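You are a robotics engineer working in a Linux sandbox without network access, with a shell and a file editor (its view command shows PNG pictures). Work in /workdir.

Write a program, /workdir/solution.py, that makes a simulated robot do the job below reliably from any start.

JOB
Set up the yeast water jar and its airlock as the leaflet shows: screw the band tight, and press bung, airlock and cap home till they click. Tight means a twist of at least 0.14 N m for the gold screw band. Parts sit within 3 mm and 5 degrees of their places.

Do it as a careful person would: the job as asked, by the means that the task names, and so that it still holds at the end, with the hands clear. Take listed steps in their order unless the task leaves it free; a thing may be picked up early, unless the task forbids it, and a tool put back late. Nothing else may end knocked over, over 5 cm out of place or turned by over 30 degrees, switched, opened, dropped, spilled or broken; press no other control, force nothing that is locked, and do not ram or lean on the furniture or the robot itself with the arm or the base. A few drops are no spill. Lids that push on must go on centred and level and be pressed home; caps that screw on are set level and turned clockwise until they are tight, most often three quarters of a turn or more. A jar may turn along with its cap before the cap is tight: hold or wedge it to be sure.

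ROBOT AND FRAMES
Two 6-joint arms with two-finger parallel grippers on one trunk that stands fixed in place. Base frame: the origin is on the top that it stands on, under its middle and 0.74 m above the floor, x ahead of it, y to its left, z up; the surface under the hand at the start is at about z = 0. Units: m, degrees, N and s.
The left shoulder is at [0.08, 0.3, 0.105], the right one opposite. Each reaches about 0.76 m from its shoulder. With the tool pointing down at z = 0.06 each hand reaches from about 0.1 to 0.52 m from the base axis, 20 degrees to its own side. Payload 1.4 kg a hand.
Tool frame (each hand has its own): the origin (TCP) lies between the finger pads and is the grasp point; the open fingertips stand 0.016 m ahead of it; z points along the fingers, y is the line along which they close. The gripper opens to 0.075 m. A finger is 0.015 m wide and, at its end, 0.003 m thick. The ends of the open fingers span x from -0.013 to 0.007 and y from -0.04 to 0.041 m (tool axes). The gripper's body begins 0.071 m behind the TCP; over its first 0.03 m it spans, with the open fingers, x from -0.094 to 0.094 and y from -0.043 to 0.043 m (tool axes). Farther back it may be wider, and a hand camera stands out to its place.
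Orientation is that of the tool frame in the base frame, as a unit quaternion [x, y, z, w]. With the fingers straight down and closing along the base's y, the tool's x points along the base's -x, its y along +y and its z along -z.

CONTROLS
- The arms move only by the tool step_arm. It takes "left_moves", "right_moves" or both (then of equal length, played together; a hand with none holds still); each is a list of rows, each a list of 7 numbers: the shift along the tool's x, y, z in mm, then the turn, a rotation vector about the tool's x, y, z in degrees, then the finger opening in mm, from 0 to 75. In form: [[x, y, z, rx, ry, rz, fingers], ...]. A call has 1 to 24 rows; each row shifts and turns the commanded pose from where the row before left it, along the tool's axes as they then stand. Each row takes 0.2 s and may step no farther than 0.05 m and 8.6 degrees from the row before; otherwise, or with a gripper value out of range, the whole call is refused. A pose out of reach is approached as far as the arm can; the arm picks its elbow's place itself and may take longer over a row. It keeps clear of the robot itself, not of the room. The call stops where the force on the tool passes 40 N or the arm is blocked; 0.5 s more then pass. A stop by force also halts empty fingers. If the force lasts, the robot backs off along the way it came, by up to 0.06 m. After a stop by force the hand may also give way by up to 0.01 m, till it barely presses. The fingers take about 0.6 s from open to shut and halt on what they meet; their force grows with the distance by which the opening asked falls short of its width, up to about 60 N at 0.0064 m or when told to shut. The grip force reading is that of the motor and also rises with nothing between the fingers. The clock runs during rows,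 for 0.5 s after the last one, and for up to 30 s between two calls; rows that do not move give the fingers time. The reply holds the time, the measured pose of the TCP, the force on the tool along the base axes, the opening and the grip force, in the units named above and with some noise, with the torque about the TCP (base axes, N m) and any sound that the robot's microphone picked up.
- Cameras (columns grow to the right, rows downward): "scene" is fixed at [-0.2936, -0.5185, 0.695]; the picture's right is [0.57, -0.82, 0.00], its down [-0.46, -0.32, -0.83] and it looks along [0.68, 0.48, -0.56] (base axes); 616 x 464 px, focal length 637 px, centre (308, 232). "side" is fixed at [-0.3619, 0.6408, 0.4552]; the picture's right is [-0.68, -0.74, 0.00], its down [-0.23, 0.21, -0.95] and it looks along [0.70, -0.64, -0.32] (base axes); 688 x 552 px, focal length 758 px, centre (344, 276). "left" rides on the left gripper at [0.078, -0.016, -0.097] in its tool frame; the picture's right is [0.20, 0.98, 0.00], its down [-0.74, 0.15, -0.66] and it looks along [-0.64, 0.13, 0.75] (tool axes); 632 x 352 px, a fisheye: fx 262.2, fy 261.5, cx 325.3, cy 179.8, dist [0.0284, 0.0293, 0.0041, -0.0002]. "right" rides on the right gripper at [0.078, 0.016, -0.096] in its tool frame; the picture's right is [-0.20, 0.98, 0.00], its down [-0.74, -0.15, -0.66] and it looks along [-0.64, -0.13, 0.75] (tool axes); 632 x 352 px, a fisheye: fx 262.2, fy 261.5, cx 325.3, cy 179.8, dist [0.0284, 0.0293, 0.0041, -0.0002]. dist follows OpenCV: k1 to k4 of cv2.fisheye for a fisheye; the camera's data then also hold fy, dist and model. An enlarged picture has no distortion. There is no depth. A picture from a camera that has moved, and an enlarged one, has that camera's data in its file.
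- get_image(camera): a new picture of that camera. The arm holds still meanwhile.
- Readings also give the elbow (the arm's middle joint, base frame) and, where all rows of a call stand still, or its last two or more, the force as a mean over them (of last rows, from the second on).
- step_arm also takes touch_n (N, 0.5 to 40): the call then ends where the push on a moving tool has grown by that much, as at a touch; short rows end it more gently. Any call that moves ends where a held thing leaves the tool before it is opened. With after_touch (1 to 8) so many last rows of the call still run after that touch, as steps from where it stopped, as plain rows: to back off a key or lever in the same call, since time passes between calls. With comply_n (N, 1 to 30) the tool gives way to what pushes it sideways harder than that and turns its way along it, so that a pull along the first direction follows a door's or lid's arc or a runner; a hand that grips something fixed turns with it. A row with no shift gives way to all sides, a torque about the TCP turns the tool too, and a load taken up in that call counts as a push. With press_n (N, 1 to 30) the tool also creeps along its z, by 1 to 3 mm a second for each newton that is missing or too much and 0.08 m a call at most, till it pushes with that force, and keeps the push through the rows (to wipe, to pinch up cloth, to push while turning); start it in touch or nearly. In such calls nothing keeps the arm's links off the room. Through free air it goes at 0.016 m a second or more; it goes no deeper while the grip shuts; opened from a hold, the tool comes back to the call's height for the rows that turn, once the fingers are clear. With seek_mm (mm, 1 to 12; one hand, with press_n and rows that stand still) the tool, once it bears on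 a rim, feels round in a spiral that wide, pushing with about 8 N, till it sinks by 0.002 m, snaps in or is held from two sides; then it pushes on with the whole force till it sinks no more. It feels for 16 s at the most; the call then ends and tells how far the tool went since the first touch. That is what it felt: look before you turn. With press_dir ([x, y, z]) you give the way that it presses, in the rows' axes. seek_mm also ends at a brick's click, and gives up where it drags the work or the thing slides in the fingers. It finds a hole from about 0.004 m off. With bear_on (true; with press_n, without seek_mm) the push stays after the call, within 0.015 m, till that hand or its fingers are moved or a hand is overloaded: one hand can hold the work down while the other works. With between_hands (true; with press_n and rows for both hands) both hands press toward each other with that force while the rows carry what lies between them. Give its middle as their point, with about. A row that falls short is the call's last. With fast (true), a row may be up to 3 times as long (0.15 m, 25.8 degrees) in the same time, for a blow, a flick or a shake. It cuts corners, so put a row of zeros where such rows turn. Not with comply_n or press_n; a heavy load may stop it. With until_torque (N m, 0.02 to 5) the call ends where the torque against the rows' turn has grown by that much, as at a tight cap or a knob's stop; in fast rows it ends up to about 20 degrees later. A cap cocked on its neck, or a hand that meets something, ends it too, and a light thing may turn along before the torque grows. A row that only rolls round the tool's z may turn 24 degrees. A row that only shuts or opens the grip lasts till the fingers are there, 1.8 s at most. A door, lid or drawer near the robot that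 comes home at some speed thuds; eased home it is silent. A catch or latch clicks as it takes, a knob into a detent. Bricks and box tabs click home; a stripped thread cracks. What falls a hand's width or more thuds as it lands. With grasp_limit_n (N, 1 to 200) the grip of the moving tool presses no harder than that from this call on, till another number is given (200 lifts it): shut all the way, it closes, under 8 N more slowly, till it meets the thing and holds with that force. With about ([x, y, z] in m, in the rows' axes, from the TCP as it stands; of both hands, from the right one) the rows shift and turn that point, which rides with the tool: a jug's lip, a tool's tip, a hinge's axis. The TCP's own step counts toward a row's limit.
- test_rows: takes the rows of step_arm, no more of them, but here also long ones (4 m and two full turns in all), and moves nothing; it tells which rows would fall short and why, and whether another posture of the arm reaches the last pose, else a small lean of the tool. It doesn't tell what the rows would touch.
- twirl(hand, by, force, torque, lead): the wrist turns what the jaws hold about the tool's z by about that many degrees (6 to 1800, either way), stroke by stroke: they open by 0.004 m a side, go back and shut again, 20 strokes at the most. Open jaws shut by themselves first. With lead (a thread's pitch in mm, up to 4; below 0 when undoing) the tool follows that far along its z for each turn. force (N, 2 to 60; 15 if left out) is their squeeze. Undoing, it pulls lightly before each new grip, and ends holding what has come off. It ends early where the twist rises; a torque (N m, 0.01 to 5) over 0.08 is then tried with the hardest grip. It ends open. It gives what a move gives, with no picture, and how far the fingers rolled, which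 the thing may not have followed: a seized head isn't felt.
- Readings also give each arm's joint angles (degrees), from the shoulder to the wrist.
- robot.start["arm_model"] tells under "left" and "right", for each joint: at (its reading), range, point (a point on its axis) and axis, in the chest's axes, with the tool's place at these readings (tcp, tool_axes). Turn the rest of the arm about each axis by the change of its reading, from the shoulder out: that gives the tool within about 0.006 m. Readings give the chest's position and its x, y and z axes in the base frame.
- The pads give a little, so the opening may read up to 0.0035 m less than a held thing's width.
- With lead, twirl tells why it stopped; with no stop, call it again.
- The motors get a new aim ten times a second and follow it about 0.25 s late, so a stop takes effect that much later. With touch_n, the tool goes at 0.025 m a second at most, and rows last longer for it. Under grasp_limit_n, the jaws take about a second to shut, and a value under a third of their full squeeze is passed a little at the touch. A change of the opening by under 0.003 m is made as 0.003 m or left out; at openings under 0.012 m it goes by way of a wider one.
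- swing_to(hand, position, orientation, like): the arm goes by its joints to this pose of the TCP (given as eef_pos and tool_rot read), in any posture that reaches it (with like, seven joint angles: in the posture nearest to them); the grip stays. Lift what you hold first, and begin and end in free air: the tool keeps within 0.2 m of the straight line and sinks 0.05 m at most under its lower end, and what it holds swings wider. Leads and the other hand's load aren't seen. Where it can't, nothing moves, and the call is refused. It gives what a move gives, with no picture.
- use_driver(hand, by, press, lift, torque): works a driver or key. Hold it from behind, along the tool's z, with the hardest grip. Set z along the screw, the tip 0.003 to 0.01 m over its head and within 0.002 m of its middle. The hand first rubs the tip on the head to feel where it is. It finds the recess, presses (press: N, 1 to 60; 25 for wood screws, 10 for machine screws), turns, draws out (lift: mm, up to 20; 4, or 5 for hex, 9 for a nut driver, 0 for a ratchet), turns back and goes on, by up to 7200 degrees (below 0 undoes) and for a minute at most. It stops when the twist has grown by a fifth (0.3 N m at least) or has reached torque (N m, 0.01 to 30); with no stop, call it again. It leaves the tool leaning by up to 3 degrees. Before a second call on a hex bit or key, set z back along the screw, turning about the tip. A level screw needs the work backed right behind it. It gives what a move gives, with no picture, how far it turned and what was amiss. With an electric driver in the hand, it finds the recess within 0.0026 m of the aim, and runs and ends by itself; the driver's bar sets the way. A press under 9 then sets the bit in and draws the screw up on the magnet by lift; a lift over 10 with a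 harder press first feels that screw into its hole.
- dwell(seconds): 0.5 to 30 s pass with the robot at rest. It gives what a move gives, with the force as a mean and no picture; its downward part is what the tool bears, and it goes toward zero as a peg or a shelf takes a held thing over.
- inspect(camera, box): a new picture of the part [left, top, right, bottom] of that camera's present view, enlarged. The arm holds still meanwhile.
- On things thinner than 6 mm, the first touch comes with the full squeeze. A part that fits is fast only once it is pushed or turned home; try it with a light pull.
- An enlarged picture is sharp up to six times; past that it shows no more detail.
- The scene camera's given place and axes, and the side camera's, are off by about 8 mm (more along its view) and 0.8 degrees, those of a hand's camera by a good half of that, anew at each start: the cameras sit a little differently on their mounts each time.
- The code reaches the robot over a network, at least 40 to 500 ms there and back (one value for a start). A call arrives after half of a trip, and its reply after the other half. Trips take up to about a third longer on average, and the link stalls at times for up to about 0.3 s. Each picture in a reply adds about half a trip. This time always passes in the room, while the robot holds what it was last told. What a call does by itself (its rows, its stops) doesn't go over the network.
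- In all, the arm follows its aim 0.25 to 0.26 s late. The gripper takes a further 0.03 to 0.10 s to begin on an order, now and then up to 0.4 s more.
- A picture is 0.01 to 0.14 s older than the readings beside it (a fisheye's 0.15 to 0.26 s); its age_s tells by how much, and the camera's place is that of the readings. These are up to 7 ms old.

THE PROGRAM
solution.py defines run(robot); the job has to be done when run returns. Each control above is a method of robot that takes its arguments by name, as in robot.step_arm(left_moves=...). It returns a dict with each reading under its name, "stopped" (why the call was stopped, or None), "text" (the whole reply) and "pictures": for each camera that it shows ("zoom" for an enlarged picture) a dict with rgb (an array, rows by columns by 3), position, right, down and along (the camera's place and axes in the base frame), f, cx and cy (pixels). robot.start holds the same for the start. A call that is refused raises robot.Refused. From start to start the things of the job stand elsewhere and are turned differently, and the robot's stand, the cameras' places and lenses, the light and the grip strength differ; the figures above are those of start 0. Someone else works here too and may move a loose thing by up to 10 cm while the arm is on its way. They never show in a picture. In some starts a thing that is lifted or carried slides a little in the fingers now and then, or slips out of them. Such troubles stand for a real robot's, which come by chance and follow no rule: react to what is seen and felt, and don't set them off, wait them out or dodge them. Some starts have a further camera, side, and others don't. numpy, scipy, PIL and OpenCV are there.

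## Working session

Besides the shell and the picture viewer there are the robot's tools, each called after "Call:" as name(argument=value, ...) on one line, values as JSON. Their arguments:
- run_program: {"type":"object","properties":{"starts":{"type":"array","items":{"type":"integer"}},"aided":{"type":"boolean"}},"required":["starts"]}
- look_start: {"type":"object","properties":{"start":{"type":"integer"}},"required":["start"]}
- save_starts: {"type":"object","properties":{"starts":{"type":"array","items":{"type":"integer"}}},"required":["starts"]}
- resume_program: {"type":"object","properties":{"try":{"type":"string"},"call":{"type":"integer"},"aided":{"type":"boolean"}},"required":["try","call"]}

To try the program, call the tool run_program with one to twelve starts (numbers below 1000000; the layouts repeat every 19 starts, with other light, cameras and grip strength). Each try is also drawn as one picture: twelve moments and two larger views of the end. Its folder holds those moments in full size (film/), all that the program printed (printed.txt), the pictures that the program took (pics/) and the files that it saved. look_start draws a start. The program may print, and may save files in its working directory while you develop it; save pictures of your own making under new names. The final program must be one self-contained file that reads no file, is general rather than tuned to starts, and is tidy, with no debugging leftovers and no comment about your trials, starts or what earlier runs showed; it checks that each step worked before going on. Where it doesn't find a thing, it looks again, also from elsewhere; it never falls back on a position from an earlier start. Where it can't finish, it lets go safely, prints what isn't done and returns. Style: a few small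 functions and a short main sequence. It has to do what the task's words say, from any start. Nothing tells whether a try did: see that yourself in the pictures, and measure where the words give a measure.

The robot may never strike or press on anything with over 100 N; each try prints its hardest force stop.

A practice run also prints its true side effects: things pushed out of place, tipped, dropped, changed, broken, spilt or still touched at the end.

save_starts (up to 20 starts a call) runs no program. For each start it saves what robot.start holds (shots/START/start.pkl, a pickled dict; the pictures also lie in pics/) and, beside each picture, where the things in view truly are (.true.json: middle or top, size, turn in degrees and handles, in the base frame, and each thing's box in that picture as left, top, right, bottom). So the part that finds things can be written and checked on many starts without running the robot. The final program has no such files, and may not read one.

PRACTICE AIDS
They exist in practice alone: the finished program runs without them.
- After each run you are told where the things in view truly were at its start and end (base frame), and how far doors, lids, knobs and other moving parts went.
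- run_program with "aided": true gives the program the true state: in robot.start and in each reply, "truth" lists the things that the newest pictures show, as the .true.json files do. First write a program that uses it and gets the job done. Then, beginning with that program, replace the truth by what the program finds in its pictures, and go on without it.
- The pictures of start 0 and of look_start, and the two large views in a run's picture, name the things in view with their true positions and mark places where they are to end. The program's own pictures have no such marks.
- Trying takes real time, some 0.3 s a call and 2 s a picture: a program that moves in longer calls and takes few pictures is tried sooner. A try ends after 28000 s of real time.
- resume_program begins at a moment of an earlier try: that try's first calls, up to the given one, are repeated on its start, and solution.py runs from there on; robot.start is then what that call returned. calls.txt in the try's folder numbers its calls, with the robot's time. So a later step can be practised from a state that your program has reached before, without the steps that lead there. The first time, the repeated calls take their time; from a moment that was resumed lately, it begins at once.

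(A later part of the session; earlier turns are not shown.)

View /workdir/pics/w.png

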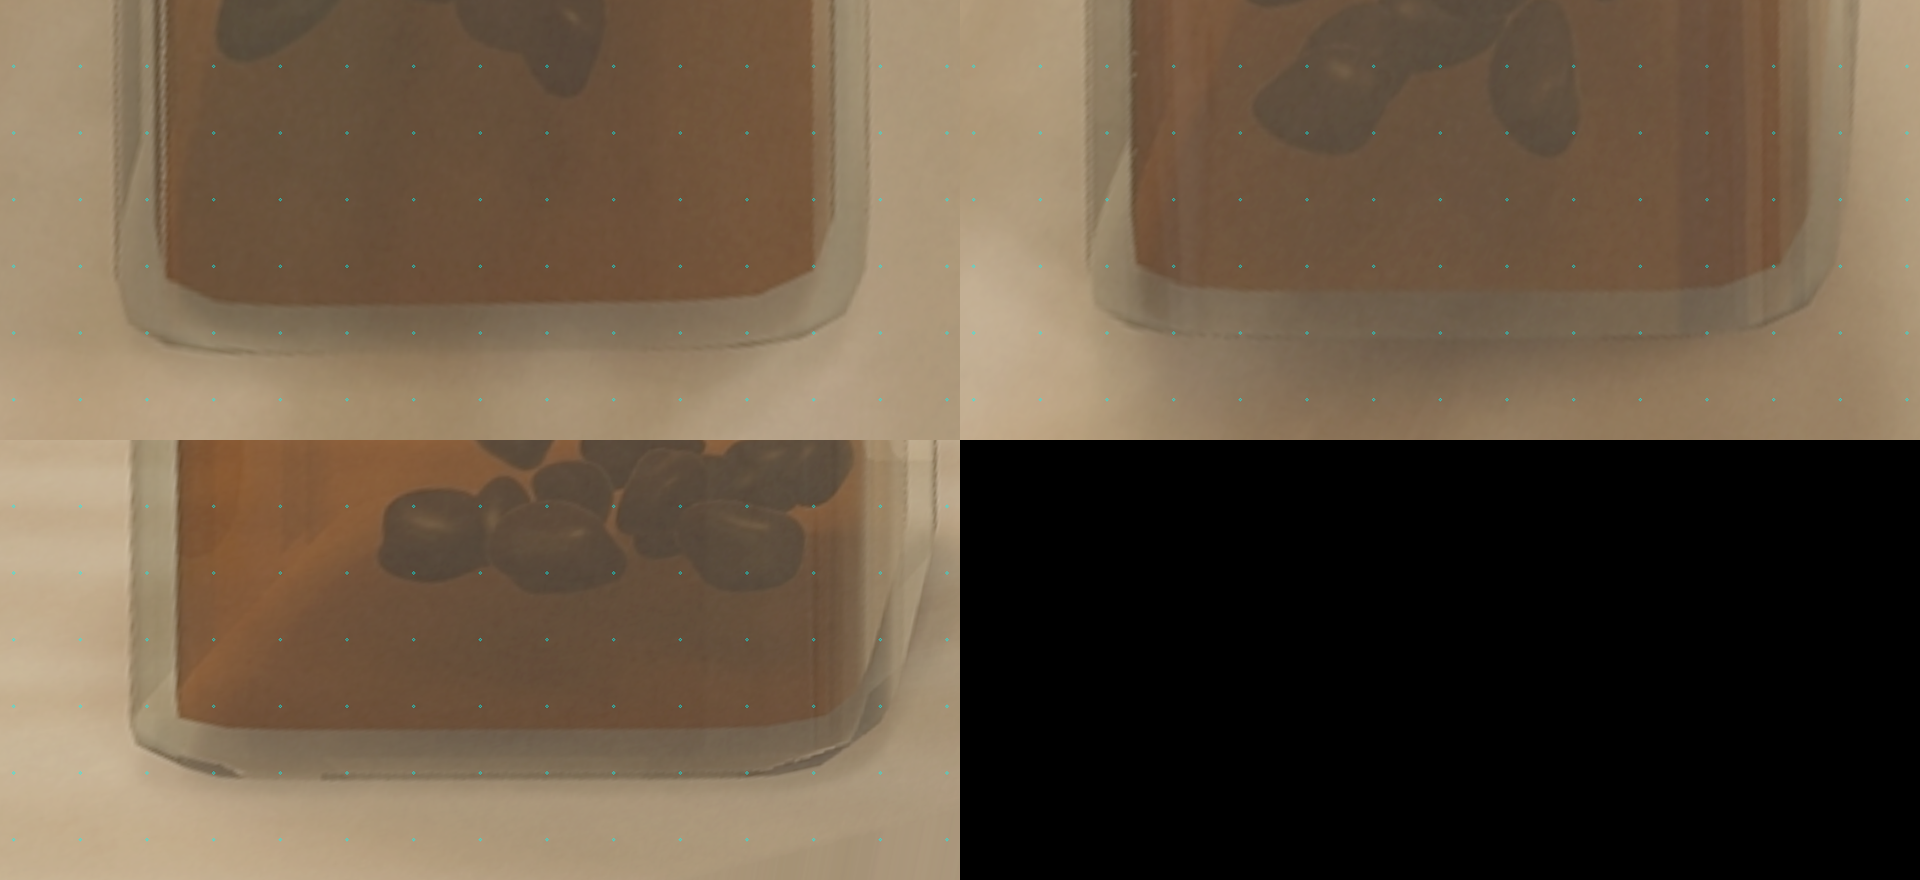

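```bash
cd /workdir && ls && ls src dev && cat src/a_geom.py src/b_arm.py
```

```text
build.sh
dev
pics
runs
shots
solution.py
src
start0
tab.py
dev:
__pycache__
c1.py
c2.py
c3.py
c4.py
c5.py
c6.py
cal22.pkl
cal3.pkl
cal41.pkl
col1.py
dims.py
fake.py
g1.py
k1.py
kin0.py
kin1.py
main.py
mont.py
plot.py
rec.py
refine.py
s1.py
s2.py
shapes0.py
t1.py
tr.py
v1.py
v2.py
v3.py
v4.py
vis0.py

src:
a_geom.py
b_arm.py
c_see.py
d_cell.py
e_find.py
"""Sets up the yeast water jar and its airlock.

The hand cameras find the parts by colour and measure them by fitting outlines. The stand serves
as a gauge for the arms' reading errors. One arm carries a part while the other watches from the
side. Lengths are in metres and angles in radians, except in the tables of shapes (mm).
"""
import cv2
import numpy as np
from scipy.optimize import least_squares
from scipy.spatial.transform import Rotation

MM, DEG = 0.001, np.pi / 180
BOARD_TOP = 12 * MM
UP = np.array([0.0, 0.0, 1.0])
inv, norm = np.linalg.inv, np.linalg.norm
random = np.random.default_rng(0)


class Trouble(Exception):
    """A step did not work out."""


# ---------------------------------------------------------------- poses

def pose(R=np.eye(3), p=(0, 0, 0)):
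    T = np.zeros(np.broadcast_shapes(np.shape(R)[:-2], np.shape(p)[:-1]) + (4, 4))
    T[..., :3, :3], T[..., :3, 3], T[..., 3, 3] = R, p, 1
    return T


def turn(axis, angle):
    R, i, j = np.zeros(np.shape(angle) + (3, 3)), (axis + 1) % 3, (axis + 2) % 3
    R[..., axis, axis], R[..., i, i], R[..., j, j] = 1, np.cos(angle), np.cos(angle)
    R[..., j, i], R[..., i, j] = np.sin(angle), -np.sin(angle)
    return R


def aimed(heading, tilt):
    """Tool axes that point down, tilted toward the heading, with the jaws closing level."""
    return turn(2, heading) @ turn(1, np.pi - np.asarray(tilt))


def apply(T, points):
    return points @ T[..., :3, :3].swapaxes(-1, -2) + (T[:3, 3] if T.ndim == 2 else T[..., None, :3, 3])


def shifted(T, shift):
    return pose(T[..., :3, :3], T[..., :3, 3] + shift)


def twist(x):
    return pose(Rotation.from_rotvec(x[3:]).as_matrix(), x[:3])


def untwist(T):
    return np.concatenate([T[..., :3, 3], Rotation.from_matrix(T[..., :3, :3]).as_rotvec()], -1)


def unit(v):
    return v / np.maximum(norm(v, axis=-1, keepdims=True), 1e-12)


def heading(v):
    return np.arctan2(v[..., 1], v[..., 0])


def wrap(angle, period=2 * np.pi):
    return (angle + period / 2) % period - period / 2


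def grid(*axes):
    return np.stack(np.meshgrid(*axes, indexing='ij'), -1).reshape(-1, len(axes))


def spread(mm, degrees):
    """Standard deviations of a pose: three shifts and three turns."""
    return np.r_[np.ones(3) * mm * MM, np.ones(3) * degrees * DEG]


# ---------------------------------------------------------------- the arm

LINKS = np.array([[0, 0, 0], [20, 0, 0], [0, 0, 264], [-60, 0, 245], [0, 0, 74], [0, 0, 0], [44, 0, 166.3]]) * MM
AXES = [2, 1, 1, 1, 0, 2]
LIMITS = np.array([[-140, -88, 2, -88, -88, -118], [140, 118, 175, 88, 88, 118]]) * DEG
STIFFNESS = np.array([80, 80, 80, 10, 10, 10])
FRICTION = np.array([0.5, 1.0, 1.0, 1.0, 0.8, 0.75]) * DEG     # how far a moving joint trails its aim
KICK = np.array([0.9, 1.8, 1.5, 1.5, 1.3, 1.2]) * DEG          # the one-row pulse that just frees it
BACKLASH = np.array([0.15, 0.05, 0.03, 0.03, 0.08, 0.08]) * DEG
SAG = np.array([0, 0.05, 0.1, 0.2, 0.7, 0.6]) * DEG            # unread bend per N m
MASSES = [(1, 1.2, [0, 0, 0.13]), (2, 1.0, [-0.03, 0, 0.12]), (3, 0.75, [0, 0, 0.054]), (5, 0.7, [0.014, 0, 0.076])]
# What calibration finds: the base's pose, the joints' zeros, their sag and the camera's mount.
ERROR_SPREAD = np.r_[spread(6, 1), np.full(6, 2 * DEG), 0.6 * SAG + 1e-6, spread(4, 0.5)]


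def chain(q, base):
    """The frames of the six joints and of the tool."""
    frames = [base]
    for i in range(6):
        frames.append(frames[-1] @ pose(turn(AXES[i], q[..., i]), LINKS[i]))
    return frames[1:] + [frames[-1] @ pose(p=LINKS[6])]


def solve_joints(T, base):
    T = inv(base) @ T
    wrist = T[..., :3, 3] - T[..., :3, :3] @ LINKS[6]
    R = turn(2, -heading(wrist)) @ T[..., :3, :3]
    pitch = wrap(np.arctan2(R[..., 0, 2], R[..., 2, 2]) - 2.4) + 2.4
    r = norm(wrist[..., :2], axis=-1) - LINKS[1, 0] - LINKS[4, 2] * np.sin(pitch)
    z = wrist[..., 2] - LINKS[4, 2] * np.cos(pitch)
    upper, fore = norm(LINKS[2]), norm(LINKS[3])
    bend = np.arccos(np.clip((r * r + z * z - upper ** 2 - fore ** 2) / (2 * upper * fore), -1, 1))
    shoulder = np.arctan2(r, z) - np.arctan2(fore * np.sin(bend), upper + fore * np.cos(bend))
    elbow = np.where(bend > 0.2, bend - np.arctan2(LINKS[3, 0], LINKS[3, 2]), -1)
    return np.stack([heading(wrist), shoulder, elbow, pitch - shoulder - elbow,
                     -np.arcsin(R[..., 1, 2].clip(-1, 1)), np.arctan2(R[..., 1, 0], R[..., 1, 1])], -1)


def room(q):
    """How far the joints are from their limits."""
    return np.minimum(q - LIMITS[0], LIMITS[1] - q).min(-1)


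def jacobian(frames, point):
    axes = np.stack([F[..., :3, a] for F, a in zip(frames, AXES)], -2)
    arms = np.stack([point - F[..., :3, 3] for F in frames[:6]], -2)
    return np.concatenate([np.cross(axes, arms), axes], -1).swapaxes(-1, -2)


def weight_torques(q, base):
    frames = chain(q, base)
    return sum(-9.81 * kg * (np.arange(6) <= link) * jacobian(frames, (frames[link] @ [*at, 1])[..., :3])[..., 2, :]
               for link, kg, at in MASSES)


class Arm:
    """One arm. Joint angles are as the motors read them; poses are where the tool truly is."""

    def __init__(self, robot, side):
        self.robot, self.side, self.sign = robot, side, 1 if side == 'left' else -1
        self.mirror = np.where([1, 0, 0, 0, 1, 1], -self.sign, 1)
        self.base = pose(p=[0.06, 0.3 * self.sign, 0.105])
        self.errors, self.slack, self.q = np.zeros(24), np.zeros(6), None
        self.kick = np.array([KICK, KICK])
        self.held, self.grip, self.opening = None, None, 75 * MM
        self.read(robot.start)
        self.aim = self.q.copy()
        self.lens = robot.start['pictures'][side]
        self.mount = inv(chain(self.q, self.base)[6]) @ camera_pose(self.lens)

    def read(self, reply):
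        """Takes the readings; the joint angles are refined with the finer reading of the TCP."""
        get = lambda name: np.array(reply[f'{self.side}_{name}'], float)
        q = (np.delete(get('joint angles'), 2) - [0, 0, 0, 0, 90, 0]) * DEG * self.mirror
        frames = chain(q, self.base)
        J = jacobian(frames, frames[6][:3, 3])[:3]
        self.moved_to(q + J.T @ np.linalg.solve(J @ J.T + 0.02 * np.eye(3), get('eef_pos') - frames[6][:3, 3]))
        self.gap, self.force, self.reply = float(get('finger_gap')), get('contact_force'), reply

    def moved_to(self, q):
        if self.q is not None:
            self.slack = np.clip(self.slack + q - self.q, -BACKLASH, BACKLASH)
        self.q = q

    def bend(self, q, errors):
        return errors[6:12] + (SAG + errors[12:18]) * weight_torques(q, self.base)

    def frames(self, q=None, errors=None, slack=None):
        q, errors = self.q if q is None else q, self.errors if errors is None else errors
        slack = self.slack if slack is None else slack
        return chain(q - slack + self.bend(q, errors), self.base @ twist(errors[:6]))

    def tool(self, q=None):
        return self.frames(q)[6]

    def eye(self, errors=None):
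        """The camera's pose in the tool frame."""
        return self.mount @ twist((self.errors if errors is None else errors)[18:])

    def joints(self, T):
        q = solve_joints(T, self.base @ twist(self.errors[:6]))
        return q + self.slack - self.bend(q - self.errors[6:12], self.errors)

    def yielding(self, q, force, point):
        """How far past q to aim, so that the tool exerts this force at the point (tool frame)."""
        frames = self.frames(q)
        return np.asarray(force) @ jacobian(frames, (frames[6] @ [*point, 1])[..., :3])[..., :3, :] / STIFFNESS

    def rows(self, aims):
        tools = chain(np.vstack([self.aim, aims]), self.base)[6]
        return untwist(inv(tools[:-1]) @ tools[1:]) / spread(1, 1)

    def send(self, aims, **options):
        """Plays joint aims, one a row. Returns why it stopped, if it did."""
        for i in range(0, len(aims), 24):
            part = np.array(aims[i:i + 24])
            rows = np.c_[self.rows(part), np.full(len(part), self.opening / MM)]
            reply = self.robot.step_arm(**{f'{self.side}_moves': rows.tolist()}, **options)
            self.read(reply)
            self.aim = part[-1]
            stop = reply['stopped'] or ('out of reach' if 'out of reach' in reply['text'] else None)
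            if stop:
                self.aim = self.q.copy()
                return stop

    def glide(self, aim, pace=1.0):
        """Rows from the present aim to this one, easing in and out."""
        size = np.abs(self.rows(np.linspace(self.aim, aim, 21)[1:]))
        count = 20 * max(norm(size[:, :3], axis=1).max() / 45, norm(size[:, 3:], axis=1).max() / 8) / pace
        steps = np.ones(int(np.ceil(count)) + 1)
        steps[[0, -1]] = 0.5
        return list(self.aim + (aim - self.aim) * (np.cumsum(steps) / steps.sum())[:, None])

    def load(self, q):
        return self.yielding(q, UP * self.held.weight, apply(self.grip, self.held.middle)) if self.held else 0 * q

    def go(self, q, pace=1.0):
        """Goes to q, aiming past it by what friction and load will take."""
        ahead = FRICTION * np.clip((q - self.q) / (0.5 * DEG), -1, 1)
        stop = self.send(self.glide(q + self.load(q) + ahead, pace))
        if stop:
            raise Trouble(f'the {self.side} arm stopped: {stop}')

    def nudge(self, q):
        """Brings the joints nearer to q with one short pulse each, and learns the pulses' size."""
        way = np.sign(q - self.q) * (np.abs(q - self.q) > 0.04 * DEG)
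        which, before, rest = ((way > 0).astype(int), np.arange(6)), self.q, q + self.load(q)
        self.send(self.glide(rest)[:-2] + [rest + way * self.kick[which], rest])
        stuck = way * (self.q - before) < 0.03 * DEG
        change = np.clip(way * (q - self.q), -0.5 * DEG, 0.5 * DEG) + 0.15 * DEG * stuck * np.abs(way)
        self.kick[which] = np.clip(self.kick[which] + change, 0, 2 * KICK)

    def settle(self, T, within=0.8 * MM):
        for _ in range(8):
            error = untwist(inv(T) @ self.tool())
            if norm(error[:3]) < within and norm(error[3:]) < 0.6 * DEG:
                break
            self.nudge(self.joints(T))

    def jaws(self, opening, force=200):
        self.opening = min(opening, 75 * MM)
        self.send([self.aim], grasp_limit_n=force)

    def synchronise(self):
        """Tells the motors their aim outright; rows only give steps from it."""
        T = chain(self.aim, self.base)[6]
        like = np.insert(self.aim * self.mirror / DEG + [0, 0, 0, 0, 90, 0], 2, 0)
        self.read(self.robot.swing_to(hand=self.side, position=T[:3, 3].tolist(), like=like.tolist(),
                                      orientation=Rotation.from_matrix(T[:3, :3]).as_quat().tolist()))

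    def look(self, point=None, size=None):
        """A picture from the hand camera; with a point, enlarged to a field of that size around it."""
        if point is None:
            picture = self.robot.get_image(camera=self.side)['pictures'][self.side]
        else:
            whole = View(self.lens, self.tool() @ self.eye())
            half = max(53, whole.f[0] * size / norm(point - whole.pose[:3, 3]) / 2)
            middle = np.clip(whole.project(point), 30, whole.size - 30)
            box = np.r_[np.maximum(middle - half, 0), np.minimum(middle + half, whole.size)]
            picture = self.robot.inspect(camera=self.side, box=box.astype(int).tolist())['pictures']['zoom']
        self.moved_to(solve_joints(camera_pose(picture) @ inv(self.mount), self.base))
        return View(picture, self.tool() @ self.eye(), self)


def hand_distance(points, gap):
    """Roughly how far points in the tool frame lie outside the gripper."""
    x, y, z = points[..., 0] / MM, np.abs(points[..., 1]) / MM, points[..., 2] / MM
    half = gap / 2 / MM
    outer = half + np.maximum(3 + 0.15 * (16 - z), 6 - 0.32 * z)
    slope = np.minimum(0.77 * (-4 - x) - 0.63 * (16 - z), z + 40 + 0.3 * np.minimum(-50 - x, 50))
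    pieces = [(x - 7, slope, -94 - x, z - 16, -62 - z, half - y, y - outer),
              (x - 7, -94 - x, z + 58, -88 - z, y - 45),
              (np.hypot(x + 44, y) - 30, z + 80, -200 - z)]
    return MM * np.min([np.max(np.broadcast_arrays(*piece), 0) for piece in pieces], 0)
```

```bash
cd /workdir && cat src/c_see.py src/d_cell.py
```

```text
# ---------------------------------------------------------------- outlines in pictures

def camera_pose(picture):
    axes = np.array([picture['right'], picture['down'], picture['along']]).T
    return pose(Rotation.from_matrix(axes).as_matrix(), picture['position'])


class View:
    """A picture with its camera's pose, and the hand that took it."""

    def __init__(self, picture, T, arm=None):
        self.rgb, self.pose, self.arm = picture['rgb'], T, arm
        self.f = np.array([picture['f'], picture.get('fy', picture['f'])])
        self.centre, self.size = np.array([picture['cx'], picture['cy']]), np.array(self.rgb.shape[1::-1])
        self.fisheye = [*picture['dist'][::-1], 1] if picture.get('model') == 'fisheye' else None
        if arm:
            self.q, self.slack, self.gap = arm.q.copy(), arm.slack.copy(), arm.gap
            self.smooth = cv2.GaussianBlur(self.rgb.astype(np.float32) / 255, (0, 0), 0.8)

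    def project(self, points):
        local = (points - self.pose[:3, 3]) @ self.pose[:3, :3]
        if self.fisheye is None:
            return self.centre + self.f * local[..., :2] / np.maximum(local[..., 2:], 1e-3)
        angle = np.arctan2(norm(local[..., :2], axis=-1, keepdims=True), local[..., 2:])
        return self.centre + self.f * unit(local[..., :2]) * angle * np.polyval(self.fisheye, angle ** 2)

    def covers(self, pixels):
        inside = ((pixels > 4) & (pixels < self.size - 4)).all(-1)
        return inside if self.fisheye is None else inside & (norm(pixels - self.centre, axis=-1) < 300)

    def sample(self, image, pixels):
        flat = (pixels - 0.5).astype(np.float32).reshape(-1, 1, 2)
        parts = [cv2.remap(image, flat[i:i + 30000], None, cv2.INTER_LINEAR, borderMode=cv2.BORDER_REPLICATE)
                 for i in range(0, len(flat), 30000)]
        return np.concatenate(parts).reshape(pixels.shape[:-1] + image.shape[2:])


class Thing:
    """A thing shaped by a closed profile of (radius, height, core) in mm: a square core, grown by the radius."""

    def __init__(self, name, profile, clear=False, faint=(), long=1.0, weight=0.0):
        self.name, self.clear, self.faint, self.weight = name, clear, faint, weight
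        self.profile = np.array([(*corner, 0)[:3] for corner in profile], float) * MM
        self.stretch = np.array([1, long])
        self.rounding, _, self.core = self.profile[(self.profile[:, 0] + self.profile[:, 2]).argmax()]
        self.radius, self.height = self.rounding + self.core, self.profile[:, 1].max()
        self.middle = UP * self.height / 2
        self.pose = None

    def centre(self):
        return apply(self.pose, self.middle)

    def radial(self, points, core):
        d = np.abs(points[..., :2]) - np.asarray(core)[..., None] * self.stretch
        return norm(np.maximum(d, 0), axis=-1) + np.minimum(d.max(-1), 0)

    def distance(self, points):
        """Roughly how far points lie outside the thing's hull."""
        local = apply(inv(self.pose), points)
        return np.maximum(self.radial(local, self.core) - self.rounding, np.abs(local[..., 2] - self.middle[2]) - self.middle[2])

    def contains(self, points):
        near = self.distance(points) < 0
        local = apply(inv(self.pose), points[near])
        inside = np.zeros(len(local), bool)
        for a, b in zip(self.profile, np.roll(self.profile, -1, 0)):
            if a[1] != b[1]:
                t = (local[:, 2] - a[1]) / (b[1] - a[1])
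                inside ^= (t >= 0) & (t < 1) & (self.radial(local, a[2] + t * (b[2] - a[2])) < a[0] + t * (b[0] - a[0]) - 1e-4)
        near[near] = inside
        return near

    def outline(self, eye, step):
        """Points on the thing's edges and contours as seen from the eye, and their directions (own frame)."""
        points, directions = [], []
        along = lambda length: (np.arange(int(length / step + 0.3)) + 0.5)[:, None] / max(int(length / step + 0.3), 1)
        for i, ((r, z, c), (r2, z2, c2)) in enumerate(zip(self.profile, np.roll(self.profile, -1, 0))):
            for quarter in range(4) if r + c > 0 else ():
                R = turn(2, quarter * np.pi / 2)
                corner, other = (np.r_[(R @ v)[:2] * self.stretch, 0] for v in ([1, 1, 0], [1, -1, 0]))
                if i not in self.faint:
                    angle = (quarter + along(r * np.pi / 2)[:, 0]) * np.pi / 2
                    ring, side = turn(2, angle), along(c * norm(corner - other))
                    points += [c * corner + r * ring[:, :, 0] + z * UP, c * (other + side * (corner - other)) + r * R[:, 0] + z * UP]
                    directions += [ring[:, :, 1], 0 * side + R[:, 1]]
                if z != z2 and r2 + c2 > 0:
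                    sight = eye - c * corner
                    graze = (r + (r2 - r) * (eye[2] - z) / (z2 - z)) / norm(sight[:2])
                    for out in turn(2, heading(sight) + np.array([-1, 1]) * np.arccos(np.clip(graze, -1, 1)))[:, :, 0]:
                        if abs(graze) < 1 and (out * corner >= 0).all() or r == r2 == 0:
                            a, b, t = c * corner + r * out + z * UP, c2 * corner + r2 * out + z2 * UP, along(abs(z2 - z))
                            points.append(a + t * (b - a))
                            directions.append(0 * t + unit(b - a))
        return np.vstack(points), np.vstack(directions)


def unhidden(eye, points, things=(), hands=()):
    """Which points the eye sees past these things and grippers (pose, gap)."""
    reach = np.r_[np.arange(0.6, 20, 0.8), np.arange(20, 140, 3)][:, None] * MM
    rays = points[:, None] + unit(eye - points)[:, None] * reach
    seen = np.ones(len(points), bool)
    for thing in things:
        if not thing.clear:
            seen &= ~thing.contains(rays).any(1)
    for T, gap in hands:
        rays = points[:, None] + (eye - points)[:, None] * np.r_[np.linspace(0, 0.1, 12), np.linspace(0.12, 0.9, 50)][:, None]
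        seen &= hand_distance(apply(inv(T), rays), gap).min(1) > 1 * MM
    return seen


def visible_outline(view, thing, others=(), hands=(), spacing=7):
    eye = view.pose[:3, 3]
    points, directions = thing.outline(apply(inv(thing.pose), eye), spacing * norm(eye - thing.centre()) / view.f[0])
    keep = view.covers(view.project(apply(thing.pose, points)))
    own = (view.pose @ inv(view.arm.eye()), view.gap)
    keep[keep] = unhidden(eye, apply(thing.pose, points[keep]), {thing, *others}, [own, *hands])
    return points[keep], directions[keep]


def in_picture(view, T, points, directions):
    """The pixels of outline points, and the outline's normals there."""
    pixels = view.project(apply(T, points))
    along = unit(view.project(apply(T, points + 1e-4 * directions)) - pixels)
    return pixels, along[..., ::-1] * [-1, 1]


def contrast(a, b):
    """The step between two colours, with a change of hue counting for more than one of shade."""
    step = (a - b) / ((a + b) / 2 + 0.16)
    shade = step.mean(-1)
    return np.sqrt(shade ** 2 + 4 * ((step - shade[..., None]) ** 2).sum(-1))


def nearest_edges(view, pixels, normals, reach):
    """How far along each normal the picture has an edge, and how clear that is."""
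    s = np.arange(-reach - 1, reach + 1.01, 0.5)
    lines = pixels[:, None] + s[:, None] * normals[:, None]
    colours = sum(view.sample(view.smooth, lines + side * normals[:, None, ::-1] * [1, -1]) for side in (-2, 0, 2)) / 3
    strength = contrast(colours[:, 2:], colours[:, :-2])
    before, at, after, s = strength[:, :-2], strength[:, 1:-1], strength[:, 2:], s[2:-2]
    peak = np.where((at >= before) & (at > after) & (at > 0.006), at, 0)
    best = np.arange(len(pixels)), (peak / (peak + 0.03) * np.exp(-1.4 * (s / reach) ** 2)).argmax(1)
    offset = s[best[1]] + 0.25 * (before - after)[best] / np.minimum((before - 2 * at + after)[best], -1e-9)
    return np.where(peak[best] > 0, offset, 0), (peak[best] / (peak[best] + 0.02)) ** 2


def sensitivity(view, T, world, normals):
    """How the outline's pixels move along their normals with a twist of the frame T."""
    pixels = view.project(world)
    pull = np.stack([((view.project(world + 1e-6 * axis) - pixels) * normals).sum(1) for axis in np.eye(3)], 1) / 1e-6
    return np.c_[pull @ T[:3, :3], np.cross(world - T[:3, 3], pull) @ T[:3, :3]]


def fit(views, things, free, others=(), hands=(), reaches=(10, 7, 5, 3, 2, 2)):
    """Lays the things' outlines on the pictures' edges by moving the things and views in free (item: spread).
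    Returns the share of each thing's outline that lies on an edge."""
    items, first = list(free), [item.pose for item in free]
    prior = np.concatenate(list(free.values())) ** -2.0
    for count, reach in enumerate(reaches):
        if count % 3 == 0:
            outlines = [(view, thing, *visible_outline(view, thing, [*things, *others], hands)) for view in views for thing in things]
            outlines = [outline for outline in outlines if len(outline[2])]
            if not outlines:
                return np.zeros(len(things))
        rows = []
        for view, thing, points, directions in outlines:
            pixels, normals = in_picture(view, thing.pose, points, directions)
            J = [sensitivity(view, item.pose, apply(thing.pose, points), normals) * (1 if item is thing else -1)
                 if item in (thing, view) else np.zeros((len(points), 6)) for item in items]
            rows.append((np.hstack(J), *nearest_edges(view, pixels, normals, reach), np.full(len(points), things.index(thing))))
        J, offset, clarity, owner = map(np.concatenate, zip(*rows))
        moved = np.concatenate([untwist(inv(T) @ item.pose) for T, item in zip(first, items)])
        step = np.zeros(len(prior))
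        for scale in reach / np.array([1, 2, 4, 4, 5]):
            weight = clarity / (1 + ((J @ step - offset) / scale) ** 2) ** 2 / scale ** 2
            step = np.linalg.solve(J.T @ (J * weight[:, None]) + np.diag(prior), J.T @ (weight * offset) - prior * moved)
        for item, x in zip(items, step.reshape(-1, 6)):
            item.pose = item.pose @ twist(x)
    hit = (np.abs(J @ step - offset) < 0.8) & (clarity > 0.1)
    return np.array([hit[owner == k].sum() / max((owner == k).sum(), 10) for k in range(len(things))])


def search(views, thing, poses, shifts, blur=1.0):
    """Puts the thing at the pose and shift where its outline meets the most edges. Returns that share."""
    best, images = (-1, None), [cv2.GaussianBlur(view.smooth, (0, 0), blur) for view in views]
    for T in poses:
        thing.pose, total, count = T, np.zeros(len(shifts)), 0
        for view, image in zip(views, images):
            points, directions = visible_outline(view, thing, spacing=4 * blur)
            pick = random.permutation(len(points))[:120]
            if len(pick):
                pixels, normals = in_picture(view, shifted(T, shifts), points[pick], directions[pick])
                across, along = (contrast(view.sample(image, pixels + blur * n), view.sample(image, pixels - blur * n)) ** 2
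                                 for n in (normals, normals[..., ::-1] * [1, -1]))
                total += (np.maximum((across - along) / (across + along + 0.03 ** 2), 0) ** 2 * view.covers(pixels)).sum(1)
                count += len(pick)
        best = max(best, (total.max() / max(count, 20), shifted(T, shifts[total.argmax()])), key=lambda found: found[0])
    thing.pose = best[1]
    return best[0]


# ---------------------------------------------------------------- the things

def make_things():
    """Shapes stand on z = 0, as in the finished jar. Colours are log(red/green), log(blue/green) against the board."""
    things = [
        Thing('board', [(0, 0), (1, 0, 169), (1, 12, 169), (0, 12)], faint=[1], long=419 / 169),
        Thing('rest', [(0, 0), (2, 0, 33), (2, 22, 33), (5.5, 22), (5.5, 2), (0, 2)], faint=[1]),
        Thing('stand', [(0, 0), (12.5, 0, 52.5), (12.5, 40, 52.5), (0, 40, 29.73), (0, 12.5, 29.73), (0, 12.5)], faint=[1]),
        Thing('jar', [(0, 0), (2, 0, 27), (2, 95, 27), (23, 104), (23, 126), (20, 126), (20, 104), (0, 104)], clear=True),
        Thing('strainer', [(0, 0), (19, 0), (19, 25), (23.25, 25), (23.25, 29), (16.4, 29), (16.4, 2), (0, 2)]),
        Thing('disc', [(9, 0), (15.5, 0), (15.5, 7), (23, 7), (23, 9.5), (13.5, 9.5), (13.5, 20), (9, 20)]),
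        Thing('band', [(24, 0), (28.5, 0), (28.5, 20.5), (18, 20.5), (18, 18), (24, 18)]),
        Thing('bung', [(5, 0), (8.75, 0), (8.75, 13), (14, 13), (14, 23), (5, 23)]),
        Thing('airlock', [(0, 0), (4.7, 0), (4.7, 20), (19, 20), (19, 75), (17.5, 75), (17.5, 24), (0, 24)], clear=True),
        Thing('float', [(10.5, 0), (12, 0), (12, 35), (0, 35), (0, 33), (10.5, 33)]),
        Thing('cap', [(19.5, 0), (22.5, 0), (22.5, 12), (0, 12), (0, 10), (19.5, 10)])]
    return {thing.name: thing for thing in things}


COLOURS = {'stand': (-0.29, 0.29)}


# ---------------------------------------------------------------- keeping clear

def hand_spheres(gap):
    """The gripper as (x, y, z, radius) in the tool frame."""
    finger = [(x, side * (gap / 2 / MM + y), z, 0)
              for z, back, thick in [(16, -4, 3), (8, -11, 4), (0, -17, 6), (-12, -27, 10), (-25, -38, 14), (-40, -55, 19), (-55, -94, 25)]
              for x in np.linspace(back, 7, int((7 - back) / 12) + 2) for y in (0, thick) for side in (-1, 1)]
    palm = [(x, y, -73, 15) for x in np.linspace(-82, -5, 5) for y in np.linspace(-1, 1, 5) * (12 + gap / 2 / MM)]
    return np.array(finger + palm + [(-44, 0, z, 32) for z in (-105, -135, -165)] + [(35, 0, -102, 20), (75, 0, -100, 30)]) * MM


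LINK_SPHERES = [(0, 0, -70, 65), (0, 0, 0, 60), (1, 0, 70, 45), (1, 0, 135, 45), (1, 0, 200, 45), (2, 0, 0, 55),
                (2, -55, 40, 50), (2, -60, 110, 45), (2, -60, 180, 45), (3, 0, 0, 50), (3, -60, 74, 40)]


def arm_spheres(arm, q, gap):
    """Middles and radii of spheres that fill the links, the gripper and what it holds."""
    frames, hand = arm.frames(q), hand_spheres(gap)
    if arm.held:
        rings = grid(np.arange(8) * np.pi / 4, np.linspace(0, arm.held.height, 4))
        out = turn(2, rings[:, 0])[:, :, 0]
        load = out * arm.held.rounding + np.round(out) * arm.held.core + rings[:, 1:] * UP
        hand = np.vstack([hand, np.c_[apply(arm.grip, load), np.zeros(len(load))]])
    links = [apply(frames[i], np.array([[x, 0, z]]) * MM) for i, x, z, _ in LINK_SPHERES]
    return np.concatenate([*links, apply(frames[6], hand[:, :3])], -2), np.r_[np.array(LINK_SPHERES)[:, 3] * MM, hand[:, 3]]


class Cell:
    """The two arms and what is known about the things."""

    def __init__(self, robot):
        self.arms = [Arm(robot, 'left'), Arm(robot, 'right')]
        self.things = make_things()
        self.surveyed = False

    def __getattr__(self, name):
        return self.things[name]

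    def other(self, arm):
        return self.arms[arm is self.arms[0]]

    def standing(self, *but):
        held = [arm.held for arm in self.arms]
        return [thing for thing in self.things.values() if thing.pose is not None and thing not in (*held, *but)]

    def clearance(self, arm, q, gap=None, ignore=()):
        """The least distance between the arm at q (one or many) and everything else."""
        points, radii = arm_spheres(arm, q, arm.gap if gap is None else gap)
        root, points, root_radii, radii = points[..., :5, :], points[..., 7:, :], radii[:5], radii[7:]
        x, y, z = np.moveaxis(points, -1, 0)
        gaps = [z, np.hypot(x + 0.03, y) - 0.08]
        if self.surveyed:
            far, side, _ = np.moveaxis(apply(inv(self.board.pose), points) - [0.175, 0, 0], -1, 0)
            gaps += [0.89 * (0.5 * z - far), np.maximum(0.44 - np.abs(side), z - 0.14)]      # leaflet, things beside the board
            gaps += [thing.distance(points) for thing in self.standing(*ignore)]
        else:
            gaps += [z - 0.14, 0.89 * (0.5 * z + 0.49 - x)]
        other, other_radii = arm_spheres(self.other(arm), self.other(arm).q, 75 * MM)
        coarse = (other_radii > 0) | (np.arange(len(other)) % 5 == 0)
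        squares = (points ** 2).sum(-1)[..., None] - 2 * points @ other[coarse].T + (other[coarse] ** 2).sum(-1)
        gaps.append((np.sqrt(np.abs(squares)) - other_radii[coarse]).min(-1) - 20 * MM)
        own = (norm(points[..., 4:, None, :] - root[..., None, :, :], axis=-1) - root_radii).min(-1) - radii[4:]
        return np.minimum((np.min(gaps, 0) - radii).min(-1), own.min(-1))

    def passable(self, arm, a, b, margin):
        """Whether the joints can go straight from a to b; close to an end, its own clearance will do."""
        travel = 0.45 * np.abs(b - a)[:4].sum() + 0.15 * np.abs(b - a)[4:].sum()
        t = np.linspace(0, 1, int(travel / 0.02) + 3)
        path = a + t[:, None] * (b - a)
        if arm.held is self.jar and (arm.tool(path) @ arm.grip)[:, 2, 2].min() < np.cos(12 * DEG):
            return False
        gaps = self.clearance(arm, path)
        return (gaps > np.minimum(margin, np.minimum(gaps[0] + 0.1 * travel * t, gaps[-1] + 0.1 * travel * (1 - t)) - 1e-3)).all()

    def waypoints(self, arm, goal, count):
        """Postures high up and about the way to the goal, nearest first."""
        T = arm.tool(arm.q + random.uniform(-0.1, 1.1, (count, 1)) * (goal - arm.q))
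        out = (T[:, :3, 3] - arm.base[:3, 3]) * [1, 1, 0]
        p = T[:, :3, 3] + UP * random.uniform(0, 0.2, (count, 1)) + out * random.uniform(-0.4, 0.1, (count, 1))
        tilt = np.arccos(-T[:, 2, 2]) + random.uniform(-10, 30, count) * DEG
        R = aimed(heading(T[:, :3, 1]) - np.pi / 2, tilt)
        if arm.held is self.jar:
            R = turn(2, heading(T[:, :3, 1]) - heading(arm.tool()[:3, 1])) @ arm.tool()[:3, :3]
        q = arm.joints(pose(R, p))
        q = q[room(q) > 2 * DEG]
        q = q[self.clearance(arm, q) > 25 * MM]
        return q[np.argsort(effort(q - arm.q) + effort(q - goal))]

    def route(self, arm, goal):
        for margin in (20 * MM, 10 * MM):
            if self.passable(arm, arm.q, goal, margin):
                return [goal]
            first, last = [], []
            for via in self.waypoints(arm, goal, 400)[:60]:
                ends = self.passable(arm, arm.q, via, margin), self.passable(arm, via, goal, margin)
                if all(ends):
                    return [via, goal]
                first, last = first + [via] * int(ends[0]), last + [via] * int(ends[1])
            for a in first[:8]:
                for b in last[:8]:
                    if self.passable(arm, a, b, margin):
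                        return [a, b, goal]
        raise Trouble(f'the {arm.side} arm has no free way')

    def travel(self, arm, goal):
        for q in self.route(arm, goal):
            arm.go(q, 0.5 if arm.held is self.jar else 0.8)

    def park(self, arm):
        self.travel(arm, posture(arm, 0.25, 0.25, 45, 45, 25))

    def viewpoints(self, arm, point, distances, elevations, count=20000):
        """Postures whose camera has the point ahead of the fingers, and the camera's places."""
        pick = lambda low, high: random.uniform(low, high, count)
        R = aimed(heading(point - arm.base[:3, 3]) + pick(-80, 80) * DEG, pick(-15, 70) * DEG) @ turn(2, pick(-40, 40) * DEG)
        sight = unit(np.c_[pick(-0.45, 0.45), pick(-0.45, -0.2), np.ones(count)]) * pick(*distances)[:, None]
        T = pose(R, point - (R @ apply(arm.eye(), sight)[..., None])[..., 0])
        q, eyes = arm.joints(T), (T @ arm.eye())[:, :3, 3]
        elevation = np.arcsin(unit(eyes - point)[:, 2]) / DEG
        keep = (room(q) > 4 * DEG) & (elevation > elevations[0]) & (elevation < elevations[1])
        q, eyes = q[keep][:400], eyes[keep][:400]
        keep = self.clearance(arm, q) > 25 * MM
        return q[keep], eyes[keep]


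def effort(change):
    return norm(change * [2, 2, 2, 1, 1, 0.5], axis=-1)


def posture(arm, reach, height, bearing, head, tilt):
    """Joints for a TCP at this reach and height; bearing and heading (degrees) count toward the arm's own side."""
    p = arm.base[:3, 3] * [1, 1, 0] + turn(2, arm.sign * bearing * DEG) @ [reach, 0, height]
    return arm.joints(pose(aimed(arm.sign * head * DEG, tilt * DEG), p))
```

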